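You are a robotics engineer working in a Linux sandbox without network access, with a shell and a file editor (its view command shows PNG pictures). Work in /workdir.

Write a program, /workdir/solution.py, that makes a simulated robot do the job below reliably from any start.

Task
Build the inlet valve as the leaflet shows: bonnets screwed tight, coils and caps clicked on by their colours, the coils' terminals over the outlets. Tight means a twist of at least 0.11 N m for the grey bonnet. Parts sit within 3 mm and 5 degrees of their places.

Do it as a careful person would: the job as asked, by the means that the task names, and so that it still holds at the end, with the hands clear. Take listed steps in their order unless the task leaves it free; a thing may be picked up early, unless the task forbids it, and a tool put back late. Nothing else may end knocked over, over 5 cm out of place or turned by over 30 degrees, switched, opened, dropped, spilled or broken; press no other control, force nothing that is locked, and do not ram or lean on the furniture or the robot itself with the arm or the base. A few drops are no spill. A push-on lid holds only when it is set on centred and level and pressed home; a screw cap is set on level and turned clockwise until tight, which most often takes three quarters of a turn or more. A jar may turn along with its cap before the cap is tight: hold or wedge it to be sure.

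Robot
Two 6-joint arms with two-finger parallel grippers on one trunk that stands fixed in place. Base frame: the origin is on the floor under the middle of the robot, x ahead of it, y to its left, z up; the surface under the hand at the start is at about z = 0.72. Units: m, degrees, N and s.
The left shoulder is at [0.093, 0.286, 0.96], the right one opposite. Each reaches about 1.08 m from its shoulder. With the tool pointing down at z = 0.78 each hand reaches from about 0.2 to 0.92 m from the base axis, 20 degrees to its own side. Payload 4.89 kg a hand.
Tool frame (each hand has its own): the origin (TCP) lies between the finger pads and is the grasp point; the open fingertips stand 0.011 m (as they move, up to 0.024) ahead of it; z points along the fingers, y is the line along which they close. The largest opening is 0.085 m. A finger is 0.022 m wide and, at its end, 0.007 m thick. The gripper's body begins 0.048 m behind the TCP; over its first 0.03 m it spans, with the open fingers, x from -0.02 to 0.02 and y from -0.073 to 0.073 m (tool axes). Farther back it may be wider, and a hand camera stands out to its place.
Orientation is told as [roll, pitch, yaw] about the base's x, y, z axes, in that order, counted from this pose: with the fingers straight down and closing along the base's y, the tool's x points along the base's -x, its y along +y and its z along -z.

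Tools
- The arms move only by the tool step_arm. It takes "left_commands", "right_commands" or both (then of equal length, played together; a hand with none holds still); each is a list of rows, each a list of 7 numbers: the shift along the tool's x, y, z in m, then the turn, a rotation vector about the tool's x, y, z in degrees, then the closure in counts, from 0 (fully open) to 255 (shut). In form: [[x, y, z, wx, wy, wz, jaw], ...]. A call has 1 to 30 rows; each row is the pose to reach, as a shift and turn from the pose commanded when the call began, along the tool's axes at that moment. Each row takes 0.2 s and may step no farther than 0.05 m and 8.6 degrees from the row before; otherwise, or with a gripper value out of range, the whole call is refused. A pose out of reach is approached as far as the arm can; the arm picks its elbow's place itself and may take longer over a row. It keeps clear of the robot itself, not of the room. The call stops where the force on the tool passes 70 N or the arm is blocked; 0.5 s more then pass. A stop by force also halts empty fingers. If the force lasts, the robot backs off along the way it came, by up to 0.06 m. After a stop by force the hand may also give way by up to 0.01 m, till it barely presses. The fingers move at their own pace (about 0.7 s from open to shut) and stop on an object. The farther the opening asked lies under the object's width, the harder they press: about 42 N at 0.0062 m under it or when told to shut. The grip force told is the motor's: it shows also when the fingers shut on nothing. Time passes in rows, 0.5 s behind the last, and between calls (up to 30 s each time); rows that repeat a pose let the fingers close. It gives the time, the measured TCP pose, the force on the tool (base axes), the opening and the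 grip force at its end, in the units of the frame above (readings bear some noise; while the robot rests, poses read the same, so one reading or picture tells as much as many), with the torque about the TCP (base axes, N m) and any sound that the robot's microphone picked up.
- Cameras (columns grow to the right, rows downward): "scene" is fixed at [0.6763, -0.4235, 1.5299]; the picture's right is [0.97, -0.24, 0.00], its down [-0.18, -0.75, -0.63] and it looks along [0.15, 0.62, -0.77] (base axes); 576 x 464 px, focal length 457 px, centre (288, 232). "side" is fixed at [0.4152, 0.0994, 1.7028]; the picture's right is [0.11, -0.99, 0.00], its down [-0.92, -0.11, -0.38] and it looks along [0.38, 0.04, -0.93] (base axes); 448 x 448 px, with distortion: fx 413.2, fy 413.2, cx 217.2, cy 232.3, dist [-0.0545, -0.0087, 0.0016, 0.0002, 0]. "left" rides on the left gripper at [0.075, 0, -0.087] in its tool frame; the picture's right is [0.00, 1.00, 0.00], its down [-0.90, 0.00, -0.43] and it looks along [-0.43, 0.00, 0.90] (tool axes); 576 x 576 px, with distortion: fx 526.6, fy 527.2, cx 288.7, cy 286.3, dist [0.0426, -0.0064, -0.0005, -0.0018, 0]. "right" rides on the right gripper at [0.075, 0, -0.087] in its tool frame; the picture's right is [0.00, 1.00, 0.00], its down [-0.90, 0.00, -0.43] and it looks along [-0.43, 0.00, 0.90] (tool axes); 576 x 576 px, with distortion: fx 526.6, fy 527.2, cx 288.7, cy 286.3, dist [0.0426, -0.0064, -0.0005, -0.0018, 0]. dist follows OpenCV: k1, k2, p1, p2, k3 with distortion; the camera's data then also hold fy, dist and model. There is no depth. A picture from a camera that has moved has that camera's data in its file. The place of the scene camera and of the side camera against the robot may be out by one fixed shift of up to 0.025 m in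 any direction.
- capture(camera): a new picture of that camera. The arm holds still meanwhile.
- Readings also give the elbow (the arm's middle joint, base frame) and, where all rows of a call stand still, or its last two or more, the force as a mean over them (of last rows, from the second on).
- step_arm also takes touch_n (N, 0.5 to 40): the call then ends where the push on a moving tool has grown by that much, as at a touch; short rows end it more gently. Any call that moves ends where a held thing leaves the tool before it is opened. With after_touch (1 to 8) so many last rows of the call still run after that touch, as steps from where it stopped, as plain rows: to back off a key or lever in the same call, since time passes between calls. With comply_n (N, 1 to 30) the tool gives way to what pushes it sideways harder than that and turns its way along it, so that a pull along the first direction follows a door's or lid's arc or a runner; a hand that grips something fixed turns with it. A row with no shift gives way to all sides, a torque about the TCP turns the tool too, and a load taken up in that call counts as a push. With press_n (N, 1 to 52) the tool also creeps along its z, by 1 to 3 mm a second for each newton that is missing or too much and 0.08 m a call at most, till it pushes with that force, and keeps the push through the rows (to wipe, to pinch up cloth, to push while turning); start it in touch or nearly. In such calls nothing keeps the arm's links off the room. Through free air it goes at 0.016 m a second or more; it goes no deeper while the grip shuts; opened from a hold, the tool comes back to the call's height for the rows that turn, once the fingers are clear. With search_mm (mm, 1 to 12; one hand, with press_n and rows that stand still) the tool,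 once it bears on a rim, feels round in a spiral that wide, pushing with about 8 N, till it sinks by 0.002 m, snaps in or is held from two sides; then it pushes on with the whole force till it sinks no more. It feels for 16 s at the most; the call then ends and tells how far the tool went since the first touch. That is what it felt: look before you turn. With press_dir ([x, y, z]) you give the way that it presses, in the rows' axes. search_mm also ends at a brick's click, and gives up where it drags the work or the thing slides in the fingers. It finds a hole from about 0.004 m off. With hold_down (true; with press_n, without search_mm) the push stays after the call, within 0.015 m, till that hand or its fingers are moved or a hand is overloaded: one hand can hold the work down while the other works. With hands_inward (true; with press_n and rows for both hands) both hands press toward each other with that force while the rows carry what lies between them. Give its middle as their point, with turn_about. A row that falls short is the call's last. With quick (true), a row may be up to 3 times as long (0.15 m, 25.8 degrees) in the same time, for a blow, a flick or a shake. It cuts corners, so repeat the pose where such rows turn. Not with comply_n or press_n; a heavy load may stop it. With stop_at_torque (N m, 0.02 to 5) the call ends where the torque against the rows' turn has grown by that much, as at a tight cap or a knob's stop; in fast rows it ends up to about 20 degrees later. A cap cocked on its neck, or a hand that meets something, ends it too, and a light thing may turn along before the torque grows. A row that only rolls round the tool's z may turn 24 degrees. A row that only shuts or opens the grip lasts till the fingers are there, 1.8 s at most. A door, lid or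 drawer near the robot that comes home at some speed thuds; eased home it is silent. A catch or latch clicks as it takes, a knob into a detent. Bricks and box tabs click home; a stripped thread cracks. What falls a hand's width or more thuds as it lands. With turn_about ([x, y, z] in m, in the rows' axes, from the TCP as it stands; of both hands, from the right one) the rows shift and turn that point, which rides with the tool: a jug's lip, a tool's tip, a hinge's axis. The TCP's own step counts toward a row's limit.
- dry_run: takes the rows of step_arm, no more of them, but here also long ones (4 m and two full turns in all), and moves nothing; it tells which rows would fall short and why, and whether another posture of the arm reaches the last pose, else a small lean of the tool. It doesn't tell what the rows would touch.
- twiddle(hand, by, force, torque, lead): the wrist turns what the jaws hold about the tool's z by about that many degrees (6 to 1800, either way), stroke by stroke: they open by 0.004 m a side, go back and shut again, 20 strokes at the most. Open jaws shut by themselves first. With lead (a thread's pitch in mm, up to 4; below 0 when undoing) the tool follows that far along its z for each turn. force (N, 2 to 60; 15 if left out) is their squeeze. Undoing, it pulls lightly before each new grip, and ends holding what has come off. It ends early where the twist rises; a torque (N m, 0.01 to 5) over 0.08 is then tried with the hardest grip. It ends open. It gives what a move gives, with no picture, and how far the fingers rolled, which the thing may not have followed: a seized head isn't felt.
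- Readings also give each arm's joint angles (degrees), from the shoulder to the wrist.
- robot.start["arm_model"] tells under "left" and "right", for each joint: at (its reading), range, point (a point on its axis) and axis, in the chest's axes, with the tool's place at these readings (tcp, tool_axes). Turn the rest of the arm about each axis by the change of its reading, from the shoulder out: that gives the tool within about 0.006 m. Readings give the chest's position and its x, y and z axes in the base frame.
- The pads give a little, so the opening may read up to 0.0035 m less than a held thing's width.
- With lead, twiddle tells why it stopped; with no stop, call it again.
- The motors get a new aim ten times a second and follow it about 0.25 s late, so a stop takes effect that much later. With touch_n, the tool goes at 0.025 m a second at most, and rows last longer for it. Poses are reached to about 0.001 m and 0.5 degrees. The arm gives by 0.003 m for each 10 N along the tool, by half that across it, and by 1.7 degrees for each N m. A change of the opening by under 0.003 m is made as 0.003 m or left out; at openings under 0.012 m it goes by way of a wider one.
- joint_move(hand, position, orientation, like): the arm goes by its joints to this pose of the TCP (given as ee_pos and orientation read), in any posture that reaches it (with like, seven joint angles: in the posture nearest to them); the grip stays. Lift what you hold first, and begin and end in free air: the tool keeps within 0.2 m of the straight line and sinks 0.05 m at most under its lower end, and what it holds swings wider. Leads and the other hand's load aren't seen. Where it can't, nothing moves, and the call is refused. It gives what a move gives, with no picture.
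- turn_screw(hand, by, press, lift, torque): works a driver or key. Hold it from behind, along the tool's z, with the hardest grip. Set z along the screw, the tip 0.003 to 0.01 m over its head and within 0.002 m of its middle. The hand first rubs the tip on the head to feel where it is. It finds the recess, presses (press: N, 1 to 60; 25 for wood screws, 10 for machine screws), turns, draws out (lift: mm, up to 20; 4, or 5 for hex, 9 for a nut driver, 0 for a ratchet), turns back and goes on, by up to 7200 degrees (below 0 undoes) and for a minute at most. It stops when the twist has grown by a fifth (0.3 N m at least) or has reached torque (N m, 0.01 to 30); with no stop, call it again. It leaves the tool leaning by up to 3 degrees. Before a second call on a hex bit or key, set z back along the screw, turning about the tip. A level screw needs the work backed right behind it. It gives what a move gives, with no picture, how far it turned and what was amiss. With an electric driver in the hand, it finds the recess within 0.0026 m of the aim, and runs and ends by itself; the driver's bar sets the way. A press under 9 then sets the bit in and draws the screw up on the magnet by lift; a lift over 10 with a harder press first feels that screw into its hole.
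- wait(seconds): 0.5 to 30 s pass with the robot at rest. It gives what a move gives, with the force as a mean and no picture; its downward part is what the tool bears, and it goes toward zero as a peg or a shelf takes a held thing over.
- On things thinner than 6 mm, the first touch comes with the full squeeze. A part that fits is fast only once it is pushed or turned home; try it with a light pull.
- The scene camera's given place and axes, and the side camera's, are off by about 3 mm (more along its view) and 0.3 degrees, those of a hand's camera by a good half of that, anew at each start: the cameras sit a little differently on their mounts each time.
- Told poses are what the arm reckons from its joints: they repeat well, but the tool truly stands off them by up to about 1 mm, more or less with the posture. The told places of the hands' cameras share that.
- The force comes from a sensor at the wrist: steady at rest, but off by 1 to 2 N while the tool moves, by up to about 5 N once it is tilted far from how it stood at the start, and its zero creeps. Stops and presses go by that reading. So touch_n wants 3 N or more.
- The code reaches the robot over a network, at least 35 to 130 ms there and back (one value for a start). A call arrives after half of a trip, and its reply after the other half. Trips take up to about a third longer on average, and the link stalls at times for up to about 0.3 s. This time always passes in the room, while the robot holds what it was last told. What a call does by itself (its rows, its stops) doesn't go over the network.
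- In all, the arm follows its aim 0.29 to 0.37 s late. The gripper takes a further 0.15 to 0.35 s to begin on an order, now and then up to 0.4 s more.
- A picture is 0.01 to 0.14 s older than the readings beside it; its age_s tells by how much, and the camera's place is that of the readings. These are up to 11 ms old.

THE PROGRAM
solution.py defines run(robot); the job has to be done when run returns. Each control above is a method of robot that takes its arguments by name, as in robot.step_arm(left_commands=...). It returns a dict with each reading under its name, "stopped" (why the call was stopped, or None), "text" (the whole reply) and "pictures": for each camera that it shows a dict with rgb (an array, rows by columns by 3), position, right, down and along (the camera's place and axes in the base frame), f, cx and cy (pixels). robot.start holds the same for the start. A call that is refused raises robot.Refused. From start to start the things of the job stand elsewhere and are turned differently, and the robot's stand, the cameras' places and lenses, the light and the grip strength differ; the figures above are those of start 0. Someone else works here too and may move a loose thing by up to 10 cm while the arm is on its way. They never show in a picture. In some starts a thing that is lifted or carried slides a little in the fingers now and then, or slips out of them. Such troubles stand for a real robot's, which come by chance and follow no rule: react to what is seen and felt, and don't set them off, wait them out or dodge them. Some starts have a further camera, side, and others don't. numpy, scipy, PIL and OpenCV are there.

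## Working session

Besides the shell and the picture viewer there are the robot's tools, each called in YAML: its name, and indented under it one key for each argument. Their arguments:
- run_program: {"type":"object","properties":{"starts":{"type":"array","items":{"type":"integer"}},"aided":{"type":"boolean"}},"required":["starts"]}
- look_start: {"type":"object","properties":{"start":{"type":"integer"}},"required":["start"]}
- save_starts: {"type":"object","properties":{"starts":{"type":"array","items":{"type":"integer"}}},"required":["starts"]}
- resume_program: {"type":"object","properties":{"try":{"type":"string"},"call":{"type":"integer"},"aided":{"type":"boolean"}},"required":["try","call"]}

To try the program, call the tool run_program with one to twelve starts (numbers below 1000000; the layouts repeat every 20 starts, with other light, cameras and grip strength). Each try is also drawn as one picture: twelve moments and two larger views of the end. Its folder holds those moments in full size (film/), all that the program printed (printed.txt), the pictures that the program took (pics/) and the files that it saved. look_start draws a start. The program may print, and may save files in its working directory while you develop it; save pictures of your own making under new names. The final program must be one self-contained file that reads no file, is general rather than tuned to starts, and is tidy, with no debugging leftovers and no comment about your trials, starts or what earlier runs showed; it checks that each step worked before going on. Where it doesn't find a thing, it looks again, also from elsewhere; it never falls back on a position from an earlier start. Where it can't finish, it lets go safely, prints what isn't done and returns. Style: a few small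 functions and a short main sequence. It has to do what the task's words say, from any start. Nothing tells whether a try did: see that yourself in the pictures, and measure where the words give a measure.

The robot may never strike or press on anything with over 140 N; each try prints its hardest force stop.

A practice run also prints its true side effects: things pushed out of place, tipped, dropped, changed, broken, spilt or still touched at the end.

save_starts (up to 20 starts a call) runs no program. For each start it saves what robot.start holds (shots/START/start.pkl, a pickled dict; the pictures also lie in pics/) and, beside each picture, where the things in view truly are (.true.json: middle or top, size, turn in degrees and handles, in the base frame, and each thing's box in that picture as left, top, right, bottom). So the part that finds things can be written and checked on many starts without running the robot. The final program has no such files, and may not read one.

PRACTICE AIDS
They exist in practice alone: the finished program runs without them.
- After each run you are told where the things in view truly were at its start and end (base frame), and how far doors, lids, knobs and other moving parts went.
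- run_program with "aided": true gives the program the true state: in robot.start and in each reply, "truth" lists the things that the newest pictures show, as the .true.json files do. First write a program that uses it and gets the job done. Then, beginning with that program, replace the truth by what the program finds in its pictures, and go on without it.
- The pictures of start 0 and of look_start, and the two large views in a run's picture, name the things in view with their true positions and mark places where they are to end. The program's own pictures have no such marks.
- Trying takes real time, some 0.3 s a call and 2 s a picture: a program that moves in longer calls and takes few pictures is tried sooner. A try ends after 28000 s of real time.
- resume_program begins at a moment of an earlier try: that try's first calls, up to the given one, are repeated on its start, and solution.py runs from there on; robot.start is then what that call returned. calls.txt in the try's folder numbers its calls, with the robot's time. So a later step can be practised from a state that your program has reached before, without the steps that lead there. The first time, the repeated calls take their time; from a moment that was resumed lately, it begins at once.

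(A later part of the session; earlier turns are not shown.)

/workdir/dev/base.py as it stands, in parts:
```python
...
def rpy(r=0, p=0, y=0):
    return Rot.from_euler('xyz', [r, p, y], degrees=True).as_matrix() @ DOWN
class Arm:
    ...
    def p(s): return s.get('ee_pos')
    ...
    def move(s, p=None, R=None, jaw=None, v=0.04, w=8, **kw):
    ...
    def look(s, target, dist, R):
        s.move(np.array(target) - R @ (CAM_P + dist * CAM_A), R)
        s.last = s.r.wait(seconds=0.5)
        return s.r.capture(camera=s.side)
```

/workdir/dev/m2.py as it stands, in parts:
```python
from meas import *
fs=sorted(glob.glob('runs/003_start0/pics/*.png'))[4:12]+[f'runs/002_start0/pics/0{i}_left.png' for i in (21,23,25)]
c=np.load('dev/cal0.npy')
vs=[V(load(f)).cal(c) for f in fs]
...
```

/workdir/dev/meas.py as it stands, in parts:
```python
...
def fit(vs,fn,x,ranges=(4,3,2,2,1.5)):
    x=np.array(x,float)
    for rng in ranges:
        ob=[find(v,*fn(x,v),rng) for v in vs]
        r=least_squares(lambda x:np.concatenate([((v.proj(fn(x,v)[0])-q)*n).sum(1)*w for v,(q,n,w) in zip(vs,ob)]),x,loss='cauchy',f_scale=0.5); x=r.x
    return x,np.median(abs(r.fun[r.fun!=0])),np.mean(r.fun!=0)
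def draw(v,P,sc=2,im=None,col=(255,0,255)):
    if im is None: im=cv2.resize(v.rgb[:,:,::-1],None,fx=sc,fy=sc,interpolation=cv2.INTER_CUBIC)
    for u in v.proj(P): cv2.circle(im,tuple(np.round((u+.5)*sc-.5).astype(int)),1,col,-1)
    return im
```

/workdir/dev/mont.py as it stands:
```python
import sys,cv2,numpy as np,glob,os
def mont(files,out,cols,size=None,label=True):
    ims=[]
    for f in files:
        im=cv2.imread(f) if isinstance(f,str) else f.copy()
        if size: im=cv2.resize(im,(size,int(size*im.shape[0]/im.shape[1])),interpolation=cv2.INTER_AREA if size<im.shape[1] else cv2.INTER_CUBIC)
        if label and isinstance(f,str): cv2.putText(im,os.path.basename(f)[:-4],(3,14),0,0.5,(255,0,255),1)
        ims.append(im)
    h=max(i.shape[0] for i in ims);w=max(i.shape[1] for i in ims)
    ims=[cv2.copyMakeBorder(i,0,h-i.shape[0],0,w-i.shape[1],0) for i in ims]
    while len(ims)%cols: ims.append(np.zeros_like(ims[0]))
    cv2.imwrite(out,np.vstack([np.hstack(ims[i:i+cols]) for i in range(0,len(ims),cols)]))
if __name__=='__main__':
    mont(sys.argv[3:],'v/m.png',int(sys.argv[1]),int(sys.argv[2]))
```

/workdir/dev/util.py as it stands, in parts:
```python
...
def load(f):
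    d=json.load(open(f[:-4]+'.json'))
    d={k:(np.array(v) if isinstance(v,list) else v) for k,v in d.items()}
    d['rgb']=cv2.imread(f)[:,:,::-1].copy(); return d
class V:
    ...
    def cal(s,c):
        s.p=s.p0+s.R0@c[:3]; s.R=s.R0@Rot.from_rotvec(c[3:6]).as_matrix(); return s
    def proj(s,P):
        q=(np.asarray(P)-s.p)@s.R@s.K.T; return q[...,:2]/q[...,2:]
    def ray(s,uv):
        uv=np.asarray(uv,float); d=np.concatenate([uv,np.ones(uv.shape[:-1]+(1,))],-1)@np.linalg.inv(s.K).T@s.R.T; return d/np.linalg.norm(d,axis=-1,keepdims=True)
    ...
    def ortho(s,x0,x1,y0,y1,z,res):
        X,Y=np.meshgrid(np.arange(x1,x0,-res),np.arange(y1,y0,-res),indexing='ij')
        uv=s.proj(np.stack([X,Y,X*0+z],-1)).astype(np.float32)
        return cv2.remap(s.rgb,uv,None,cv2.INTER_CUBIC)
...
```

View /workdir/v/m.png

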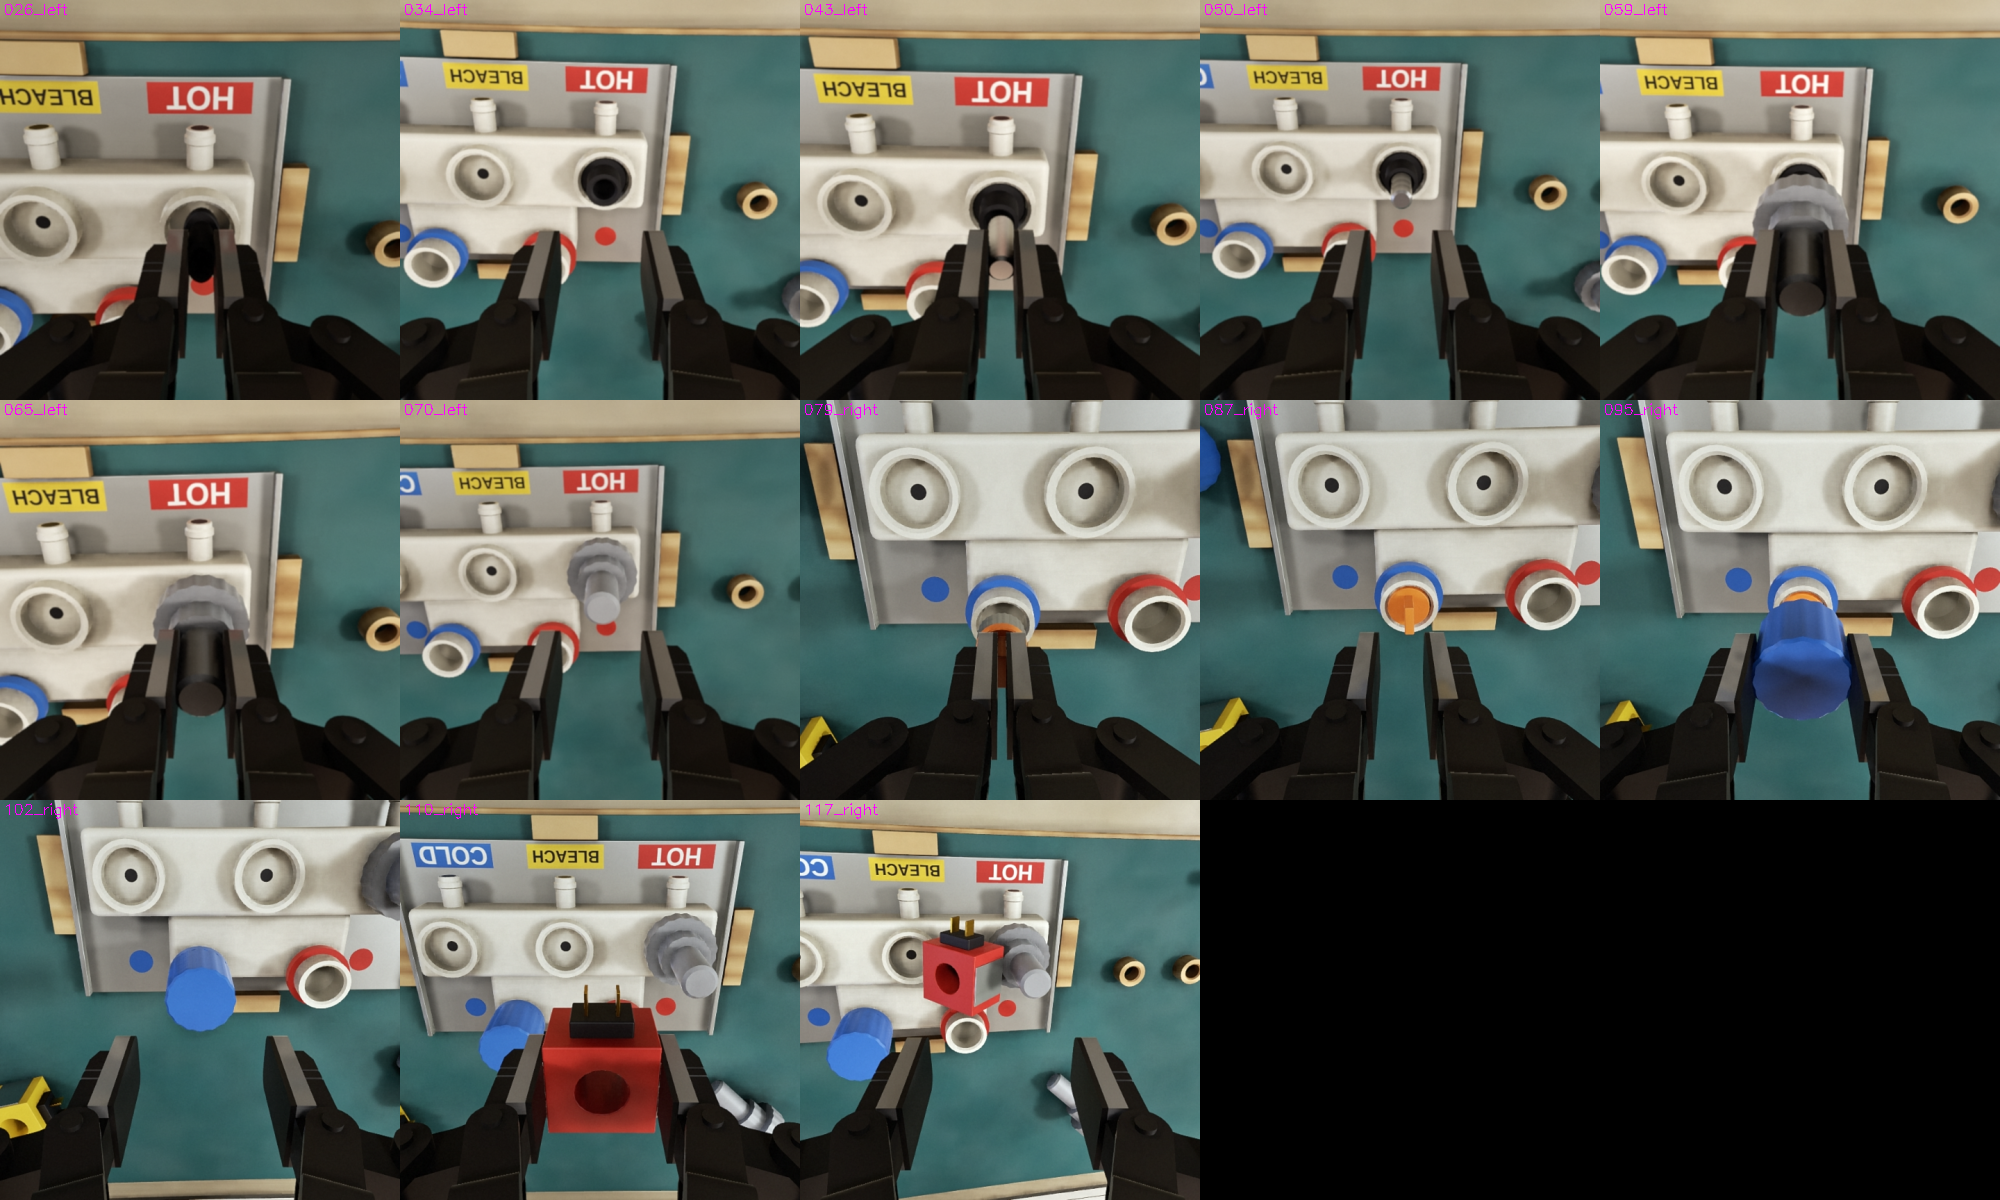

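```bash
cd /workdir; mkdir -p src; cat > src/a_geom.py <<'E'
"""Builds the inlet valve: diaphragms, plungers, bonnets, strainers, caps, coils.

Lengths are in mm, angles in degrees, poses are 4 x 4 matrices in the base frame. Things are
found by fitting simple solid models to the hand cameras' pictures. A part that lies, leans or
is out of reach is first stood up on a free spot; each part is looked at once it is fitted.
"""
from dataclasses import dataclass
from functools import cached_property, lru_cache
from itertools import product

import cv2
import numpy as np
from numpy.linalg import inv, norm
from scipy.spatial.transform import Rotation


# ---------------------------------------------------------------- geometry

def pose(shift=(0, 0, 0), turn=(0, 0, 0)):
    result = np.eye(4)
    result[:3, :3] = Rotation.from_rotvec(turn, degrees=True).as_matrix()
    result[:3, 3] = shift
    return result


def shift(x=0, y=0, z=0):
    return pose((x, y, z))


def turn(x=0, y=0, z=0):
    return pose(turn=(x, y, z))


def turn_of(frame):
    return Rotation.from_matrix(frame[..., :3, :3]).as_rotvec(degrees=True)


def tilt_of(frame):
    return np.degrees(np.arccos(np.clip(frame[..., 2, 2], -1, 1)))


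def heading(frame):
    return np.degrees(np.arctan2(frame[1, 0] - frame[0, 1], frame[0, 0] + frame[1, 1]))


def apply(frame, points):
    return np.asarray(points) @ frame[:3, :3].T + frame[:3, 3]


def unit(vectors):
    return vectors / np.maximum(norm(vectors, axis=-1, keepdims=True), 1e-9)


def grid(xs, ys, zs=(0,)):
    return np.stack(np.meshgrid(xs, ys, zs), -1).reshape(-1, 3).astype(float)


def box(hx, hy, z0, z1, x=0, y=0, tinted=True):
    return x, y, (z0 + z1) / 2, hx, hy, (z1 - z0) / 2, False, tinted


def drum(r, z0, z1, x=0, y=0, tinted=True):
    return x, y, (z0 + z1) / 2, r, r, (z1 - z0) / 2, True, tinted


def ring(r, z, x=0, y=0):
    return drum(r, z, z, x, y)


class Shape:
    """A union of upright boxes and drums. Those without height are only marks on a face."""

    def __init__(self, *solids, step=2.5):
        table = np.array(solids, float)
        self.solids, self.step = solids, step
        self.mid, self.half = table[:, :3], table[:, 3:6]
        self.round, self.tinted = table[:, 6] > 0, table[:, 7] > 0
        self.height = (self.mid + self.half)[:, 2].max()
        self.centre = np.array([0, 0, self.height / 2])

    def ticks(self, half):
        count = int(np.ceil(2 * half / self.step))
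        return (2 * np.arange(count)[:, None] + 1 - count) * half / max(count, 1)

    @cached_property
    def creases(self):
        """Points along all sharp edges, each followed by its edge's direction."""
        found = []
        for mid, half, is_round in zip(self.mid, self.half, self.round):
            if is_round:
                a = np.linspace(0, 2 * np.pi, max(16, int(6 * half[0] / self.step)), endpoint=False)
                out, along = np.c_[np.cos(a), np.sin(a), 0 * a], np.c_[-np.sin(a), np.cos(a), 0 * a]
                found += [np.c_[mid + (0, 0, z) + half[0] * out, along] for z in {-half[2], half[2]}]
                continue
            for along in np.eye(3):
                ticks = self.ticks(half @ along)
                for corner in np.unique(grid(*[(-1, 1)] * 3) * half * (1 - along), axis=0):
                    found.append(np.c_[mid + corner + ticks * along, 0 * ticks + along])
        return np.vstack(found)

    @cached_property
    def radius(self):
        return norm(self.creases[:, :3] - self.centre, axis=1).max()

    def edges(self, eye):
        """The creases and the drums' flanks that are in sight from a point."""
        found, up = [self.creases], np.array([0, 0, 1])
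        for mid, half in zip(self.mid[self.round], self.half[self.round]):
            x, y, _ = eye - mid
            spread, ticks = np.arccos(half[0] / max(np.hypot(x, y), half[0])), self.ticks(half[2])
            ticks = ticks[::int(norm(eye - mid) / max(np.hypot(x, y), 1) / 2) + 1]
            for a in np.arctan2(y, x) + np.array([-spread, spread]):
                flank = mid + half[0] * np.array([np.cos(a), np.sin(a), 0])
                found.append(np.c_[flank + ticks * up, 0 * ticks + up])
        found = np.vstack(found)
        return found[self.cast(eye, found[:, :3]).min(1) >= 1]

    def cast(self, eye, points):
        """The share of the way from the eye to each point at which each solid is met."""
        start, way, half = eye - self.mid, (points - eye)[:, None] + 1e-9, self.half - 0.25
        near = ((-np.sign(way) * half - start) / way).max(-1)
        far = ((np.sign(way) * half - start) / way).min(-1)
        a, b = (way[..., :2] ** 2).sum(-1), (way * start)[..., :2].sum(-1)
        root = np.sqrt(np.maximum(b * b - a * ((start[:, :2] ** 2).sum(-1) - half[:, 0] ** 2), 0))
        near = np.where(self.round, np.maximum(near, (-b - root) / a), near)
        far = np.where(self.round, np.minimum(far, (-b + root) / a), far)
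        return np.where((near < far) & (far > 0), near, np.inf)

    def distance(self, points):
        """How far points are outside the shape (inside: below 0)."""
        nearest = np.inf
        for mid, half, is_round in zip(self.mid, self.half, self.round):
            if half[2] > 0:
                x, y, z = (abs(points[..., i] - mid[i]) for i in range(3))
                side = np.hypot(x, y) - half[0] if is_round else np.maximum(x - half[0], y - half[1])
                nearest = np.minimum(nearest, np.maximum(side, z - half[2]))
        return nearest
E
cat > dev/m3.py <<'E'
from meas import *
exec(open('src/a_geom.py').read())
f=sorted(glob.glob('runs/003_start0/pics/*.png'))[12:]
c=np.load('dev/cal0.npy')
vs=[V(load(x)).cal(c if 'left' in x else c*0) for x in f]
ims=[]
def go(name,idx,mk,p,d,yaw=0,tilt=0):
    sh0=mk(*d); T0=pose(p)@turn(z=yaw)@turn(y=tilt)
    views=[vs[i] for i in idx]
    def pts(x,v):
        T=T0@pose(x[:3],[x[3],x[4],x[5]]); sh=mk(*x[6:]); 
        e=sh0.edges(apply(inv(T0),v.p*1e3))
        # move each sample with its solid
        k=np.argmin([np.abs(Shape(s[:5]+(s[5]+1e-6,)+s[6:]).distance(e[:,:3]))+ (np.abs(np.hypot(*(e[:,:2]-s[:2]).T)-s[3]) if s[6] else np.sort(np.abs(np.abs(e[:,:3]-s[:3])-s[3:6]),1)[:,1]) for s in sh0.solids],0)
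        P=(e[:,:3]-sh0.mid[k])/np.maximum(sh0.half[k],1e-9)*sh.half[k]+sh.mid[k]
        return apply(T,P)/1e3,e[:,3:]@T[:3,:3].T
    m=np.array([1,1,1,tilt>0,tilt>0,name in('coil','strainer')])
    x,e,fr=fit(views,lambda x,v:pts(np.r_[x*m,d],v),np.zeros(6),(9,7,5,4))
    x0=np.r_[x*m,d]
    x,e,fr=fit(views,lambda x,v:pts((x0+x)*np.r_[m,np.ones(len(d))],v),x0*0,(4,3,2,2))
    x=(x0+x)*np.r_[m,np.ones(len(d))]
    print(name,(T0@pose(x[:3]))[:3,3].round(1),x[3:6].round(1),x[6:].round(2),round(e,2),round(fr,2))
    for v in views:
        P=pts(x,v)[0]; u=(v.proj(P).mean(0)*3).astype(int)
        ims.append(draw(v,P,3)[u[1]-280:u[1]+280,u[0]-280:u[0]+280][::-1,::-1])
go('plunger',[0,1],lambda r,r2,c,h:Shape(drum(r,c,h-c),drum(r2,0,h)),(554,187,720),[5,3.9,1.2,30])
go('dia',[2,3],lambda r,z0,z1,r2,h,r3:Shape(drum(r,z0,z1),drum(r2,z1,h),ring(r3,h)),(591,361,720),[12,1,4,8.5,19,6.5])
go('bonnet',[4,5],lambda r,z1,r2,z2,r3,z3,r4,h:Shape(drum(r,0,z1),drum(r2,z1,z2),drum(r3,z2,z3),drum(r4,z2,h)),(888,312,727.7),[18.5,11,12.5,22,8,50.5,6.8,52])
go('bonnetl',[6,7,8],lambda r,z1,r2,z2,r3,z3,r4,h,r5:Shape(drum(r,0,z1),drum(r2,z1,z2),drum(r3,z2,z3),drum(r4,z2,h),ring(r5,0)),(854,496,740),[18.5,11,12.5,22,8,50.5,6.8,52,17],130,105)
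go('strainer',[9,10,11,12],lambda r,z1,z2,hx,hy,h,r0:Shape(drum(r0,1,z1),drum(r,z1,z2),box(hx,hy,z2,h)),(669,-10,720),[9.5,8.5,12,6.5,2,27,9.3],146)
go('cap',[13,14],lambda r,z1,r2,h:Shape(drum(r,0,z1),drum(r2,1,h)),(735,-144,727.7),[16.5,26.5,15.5,27.5])
go('coil',[15,16,17,18],lambda hx,hy,h,r,tx,ty,z0,z1,px,py,pz0,pz1,mx,my:Shape(box(hx,hy,0,h),ring(r,h),box(tx,ty,z0,z1,x=-hx-tx),box(px,.5,pz0,pz1,x=-hx-2*tx-px,y=py),box(px,.5,pz0,pz1,x=-hx-2*tx-px,y=-py),box(mx,my,.5,h-.5)),(897,-182,727.7),[17,18,27,8.5,2.5,10,8,22,4,5,12,18,11,19])
mont(ims,'v/m.png',5,400)
E
python3 dev/m3.py
```

```text
plunger [554.  186.8 719.9] [0. 0. 0.] [ 4.97  3.83  1.23 30.19] 0.18 0.8
dia [591.1 360.4 721.4] [ 0. -0.  0.] [11.98 -0.31  2.8   8.52 17.55  6.55] 0.17 0.85
bonnet [888.  311.7 728.3] [-0. -0.  0.] [19.44 10.83 12.87 22.86  8.24 50.34  6.68 52.01] 0.25 0.89
bonnetl [853.8 496.1 740. ] [-0.1 -2.7 -0. ] [19.47 11.05 12.62 22.91  8.16 49.74  5.91 51.37 16.03] 0.34 0.81
strainer [669.1 -11.5 720.8] [ 0.   0.  -0.2] [ 9.54  8.98 12.78  6.43  1.96 27.51  9.46] 0.36 0.71
cap [ 735.3 -145.1  728.6] [-0.  0. -0.] [16.69 26.47 16.55 26.64] 0.44 0.93
coil [ 898.5 -182.8  729. ] [-0.   0.   0.3] [16.84 17.91 27.39  8.75  2.95  9.86  7.76 21.22  3.88  4.98 12.8  18.8  10.88 18.66] 0.44 0.74
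```

View /workdir/v/m.png

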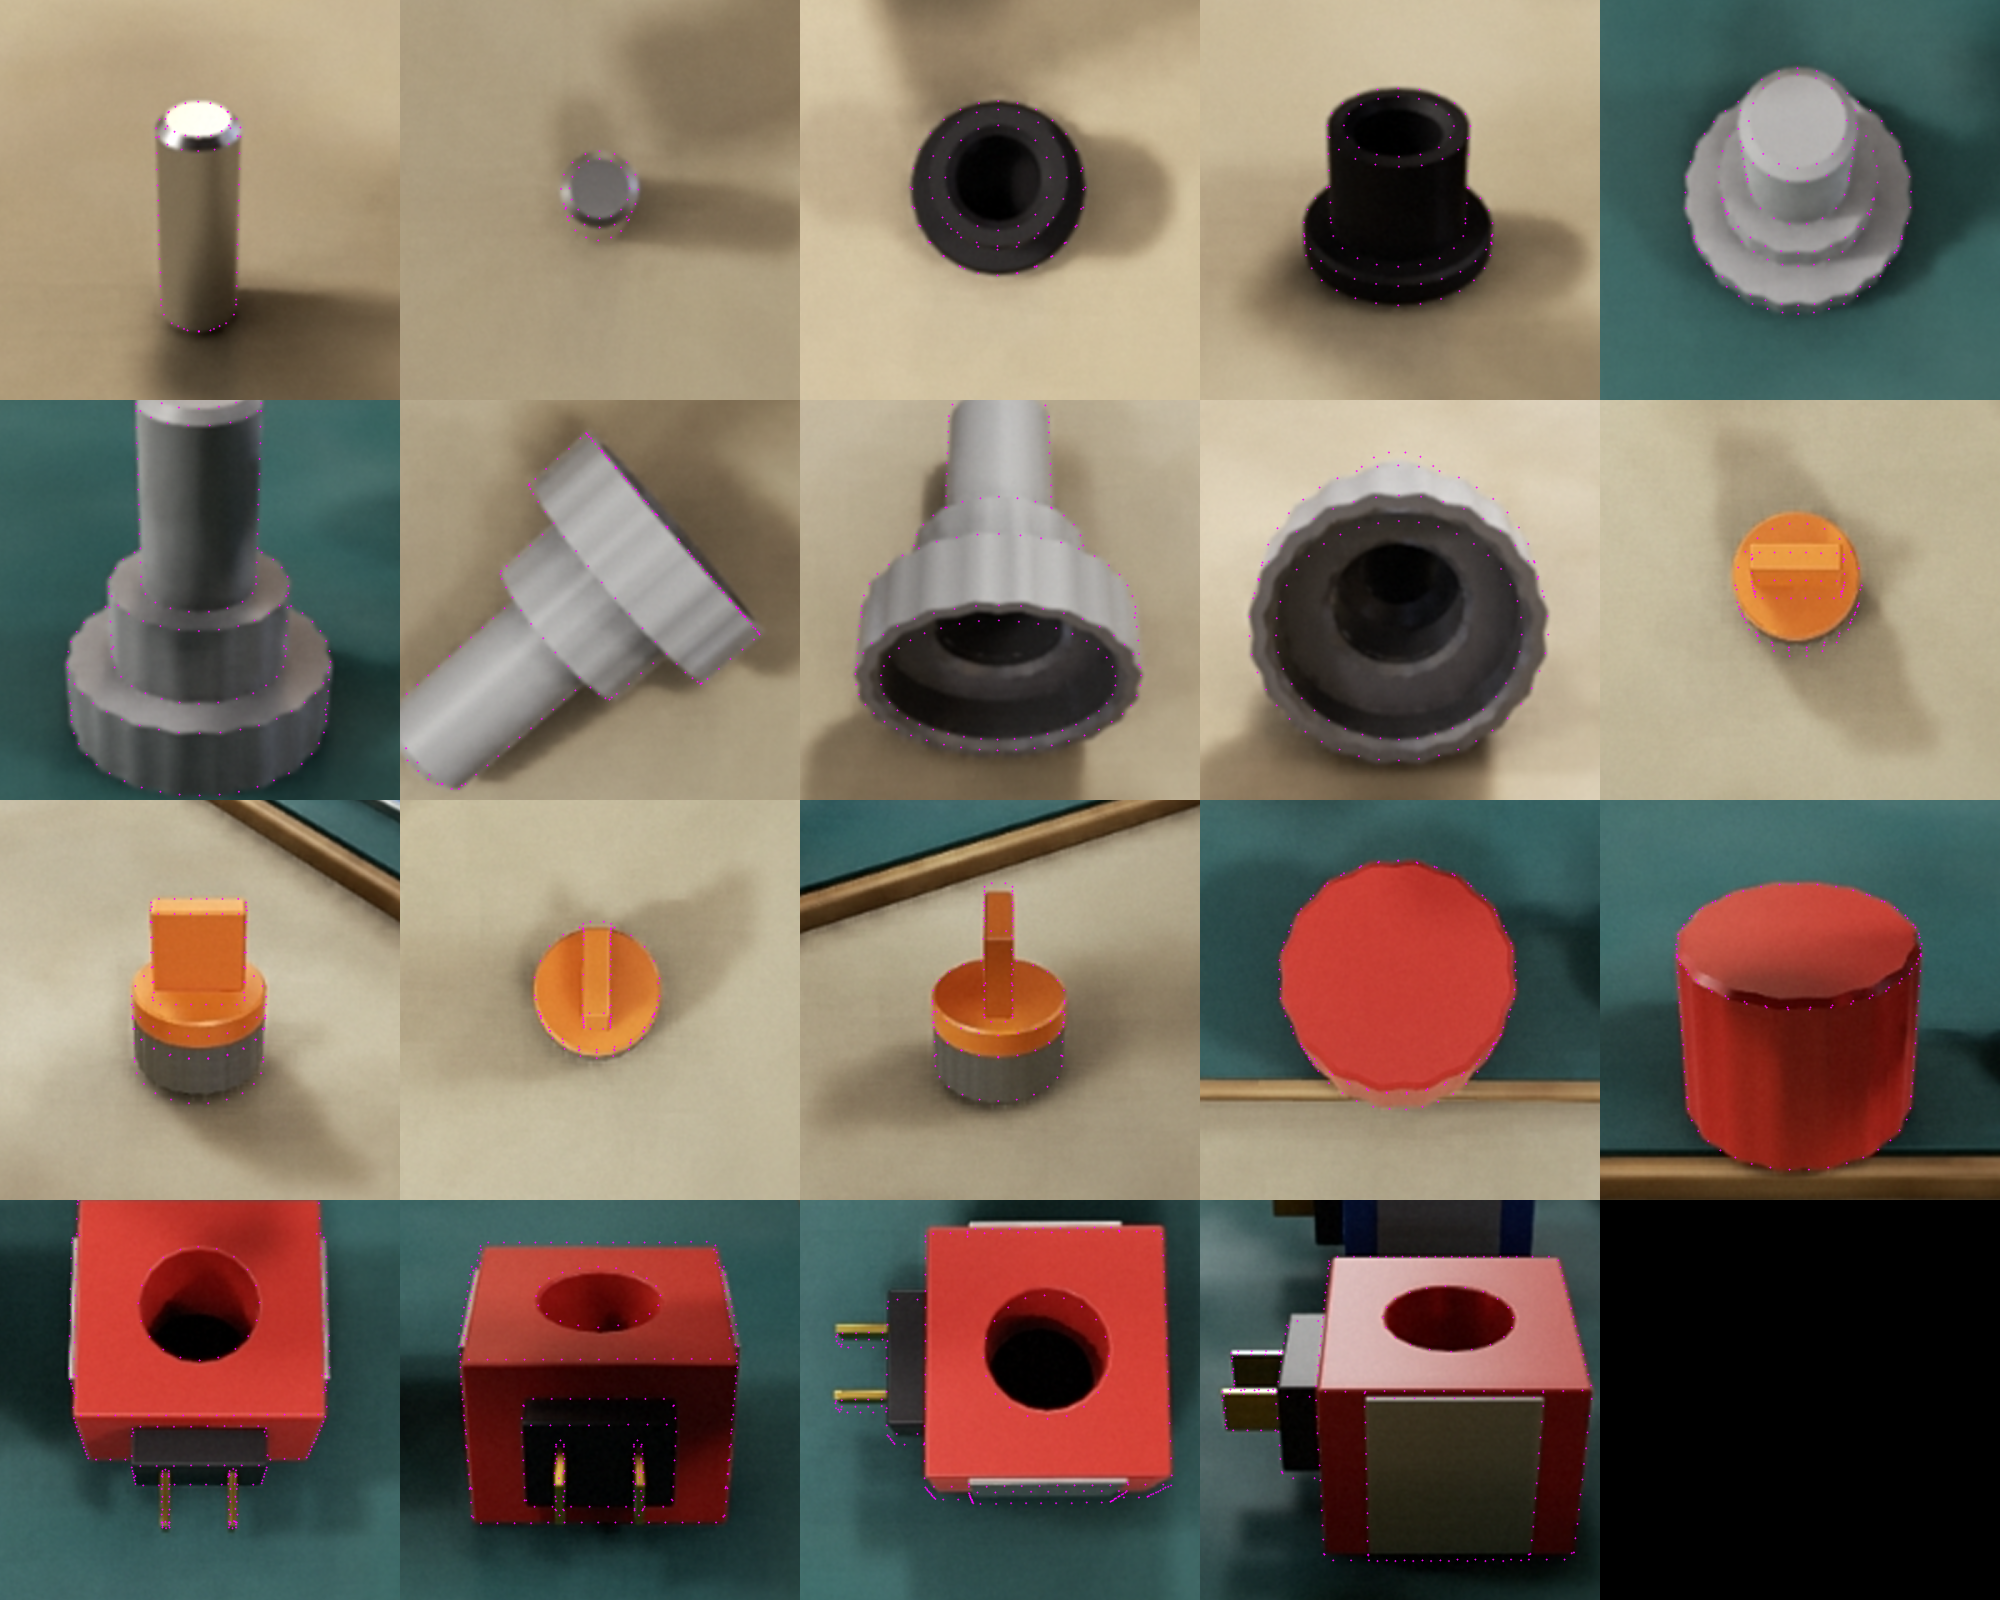

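```bash
cd /workdir; cat >> dev/util.py <<'E'
BODY=[(790,100),(740,-100),(790,0),(790,50),(690,50),(790,50),(690,-50),(790,0),(790,-100),(690,-50),(740,50),(790,-50),(740,0),(740,0),(790,100),(740,100),(690,-50),(740,50),(790,0),(740,0)]
E
cat > dev/m4.py <<'E'
from util import *
ims=[]
for s in range(20):
    d=pickle.load(open(f'shots/{s}/start.pkl','rb')); v=V(d['pictures']['side']); x,y=np.array(BODY[s])/1e3
    ims.append(v.ortho(x-.45,x+.55,y-.75,y+.7,0.728,0.001)[:1000,:1450,::-1].astype(np.float32))
ref=ims[0][300:650,400:1100].mean(2); acc=0;n=0
for im in ims:
    r=cv2.matchTemplate(im[260:690,360:1140].mean(2),ref,cv2.TM_CCOEFF_NORMED); k=np.array(np.unravel_index(r.argmax(),r.shape))-40; print(k,round(r.max(),2),end=' ')
    im=np.roll(im,-k,(0,1)); acc=acc+im; n=n+(im.sum(2,keepdims=True)>0)
im=(acc/np.maximum(n,1)).astype(np.uint8)
for x in range(-400,600,100): cv2.line(im,(0,550-x),(2000,550-x),(255,0,255),1); cv2.putText(im,str(x),(0,550-x),0,.5,(0,255,255))
for y in range(-700,700,100): cv2.line(im,(700-y,0),(700-y,2000),(255,0,255),1); cv2.putText(im,str(y),(700-y,12),0,.5,(0,255,255))
cv2.imwrite('v/m.png',im)
E
python3 dev/m4.py
cat dev/base.py > solution.py; cat >> solution.py <<'E'
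def run(robot):
    L, R = Arm(robot, 'left'), Arm(robot, 'right')
    R.move([0.6,-0.15,0.85]); L.last=R.last
    L.look([0.6,-0.15,0.95],0.5,rpy(0,-55,-90)); R.last=L.last
    for jaw in (0,150,255):
        R.move([0.6,-0.15,0.85],rpy(0,0,90),jaw=jaw); R.move(); robot.capture(camera='left')
E
```

```text
[0 0] 1.0 [21  0] 0.73 [ 4 -6] 0.76 [0 2] 0.85 [ 31 -20] 0.6 [5 9] 0.76 [15  6] 0.71 [19  6] 0.73 [ 26 -14] 0.76 [29 -8] 0.73 [-4 -9] 0.77 [6 2] 0.79 [  0 -17] 0.71 [  4 -19] 0.76 [28 -3] 0.73 [ 22 -17] 0.77 [ 11 -29] 0.71 [28  2] 0.75 [ 24 -10] 0.73 [ 10 -25] 0.67 
```

View /workdir/v/m.png

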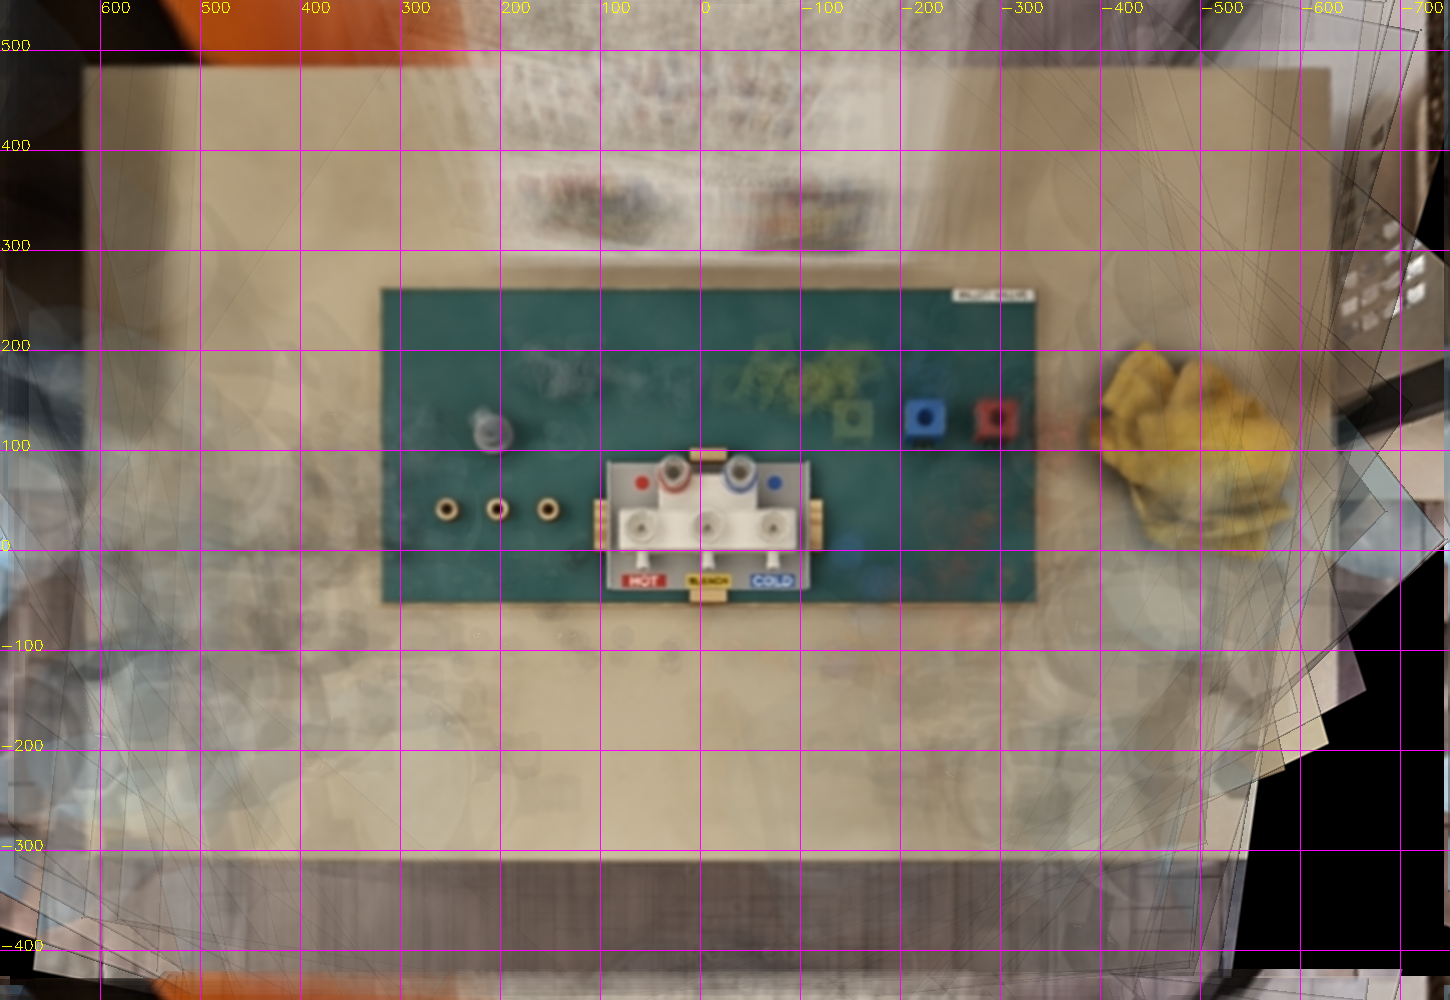

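run_program:
  starts: [0]
  aided: true

```text
start 0: the program ran to its end; ended at 16 s after 13 calls; force stops 0; side effects: none; picture: runs/005_start0/film.png
truly, at the start (base frame, m): black diaphragm middle [0.687, 0.236, 0.729], turned -155.0 degrees; steel plunger middle [0.554, 0.187, 0.735], turned 11.0 degrees; black diaphragm middle [0.69, 0.328, 0.729], turned 68.0 degrees; steel plunger middle [0.766, 0.419, 0.743], turned 2.0 degrees; black diaphragm middle [0.591, 0.361, 0.729], turned 114.0 degrees; steel plunger middle [0.746, 0.322, 0.743], turned 75.0 degrees; orange inlet strainer middle [0.739, -0.192, 0.741], turned 63.0 degrees; orange inlet strainer middle [0.669, -0.01, 0.733], turned 146.0 degrees; grey bonnet middle [0.925, 0.225, 0.742], turned -40.0 degrees; red coil middle [0.891, -0.182, 0.741], turned -90.0 degrees; grey bonnet middle [0.888, 0.312, 0.754], turned -90.0 degrees; yellow coil middle [0.946, -0.046, 0.741], turned -166.0 degrees; grey bonnet middle [0.838, 0.515, 0.734], turned -140.0 degrees; blue coil middle [0.891, -0.112, 0.741], turned -90.0 degrees; red inlet cap middle [0.735, -0.144, 0.742], turned 70.0 degrees; blue inlet cap middle [0.781, -0.037, 0.742], turned -80.0 degrees
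truly, at the end (base frame, m): black diaphragm middle [0.687, 0.236, 0.729], turned -155.0 degrees; steel plunger middle [0.554, 0.187, 0.735], turned 11.0 degrees; black diaphragm middle [0.69, 0.328, 0.729], turned 68.0 degrees; steel plunger middle [0.766, 0.419, 0.743], turned 2.0 degrees; black diaphragm middle [0.591, 0.361, 0.729], turned 114.0 degrees; steel plunger middle [0.746, 0.322, 0.743], turned 75.0 degrees; orange inlet strainer middle [0.739, -0.192, 0.741], turned 63.0 degrees; orange inlet strainer middle [0.669, -0.01, 0.733], turned 146.0 degrees; grey bonnet middle [0.925, 0.225, 0.742], turned -40.0 degrees; red coil middle [0.891, -0.182, 0.741], turned -90.0 degrees; grey bonnet middle [0.888, 0.312, 0.754], turned -90.0 degrees; yellow coil middle [0.946, -0.046, 0.741], turned -166.0 degrees; grey bonnet middle [0.838, 0.515, 0.734], turned -140.0 degrees; blue coil middle [0.891, -0.112, 0.741], turned -90.0 degrees; red inlet cap middle [0.735, -0.144, 0.742], turned 70.0 degrees; blue inlet cap middle [0.781, -0.037, 0.742], turned -80.0 degrees
```

```bash
cd /workdir; cat > dev/m5.py <<'E'
from util import *
f=sorted(glob.glob('runs/005_start0/pics/*.png'))[4:]
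ims=[]
for x in f:
    v=V(load(x)); res=0.0005
    Z,X=np.meshgrid(np.arange(1.17,0.81,-res),np.arange(0.48,0.72,res),indexing='ij')
    im=cv2.remap(v.rgb,v.proj(np.stack([X,X*0-0.15,Z],-1)).astype(np.float32),None,cv2.INTER_CUBIC)[:,:,::-1]
    im=(255*(im/255.)**0.55).astype(np.uint8).copy()
    for z in range(-20,320,20): r=int((320-z)*2); cv2.line(im,(0,r),(500,r),(255,0,255),1); cv2.putText(im,str(z),(0,r),0,.4,(0,255,255))
    for z in range(-100,120,20): r=int((120+z)*2); cv2.line(im,(r,0),(r,800),(255,0,255),1); cv2.putText(im,str(z),(r,10),0,.4,(0,255,255))
    ims.append(im)
mont(ims,'v/m.png',4)
# leaflet corners by triangulation
a,b=V(load('runs/002_start0/pics/004_left.png')),V(load('runs/002_start0/pics/006_left.png'))
for ra,rb in ((129,43),(492,506)):
    da,db=a.ray([288,ra])[[0,2]],b.ray([288,rb])[[0,2]]
    t=np.linalg.solve(np.c_[da,-db],(b.p-a.p)[[0,2]]); print(a.p[[0,2]]+t[0]*da)
E
python3 dev/m5.py
```

```text
[1.0591 0.7243]
[1.2302 0.9805]
```

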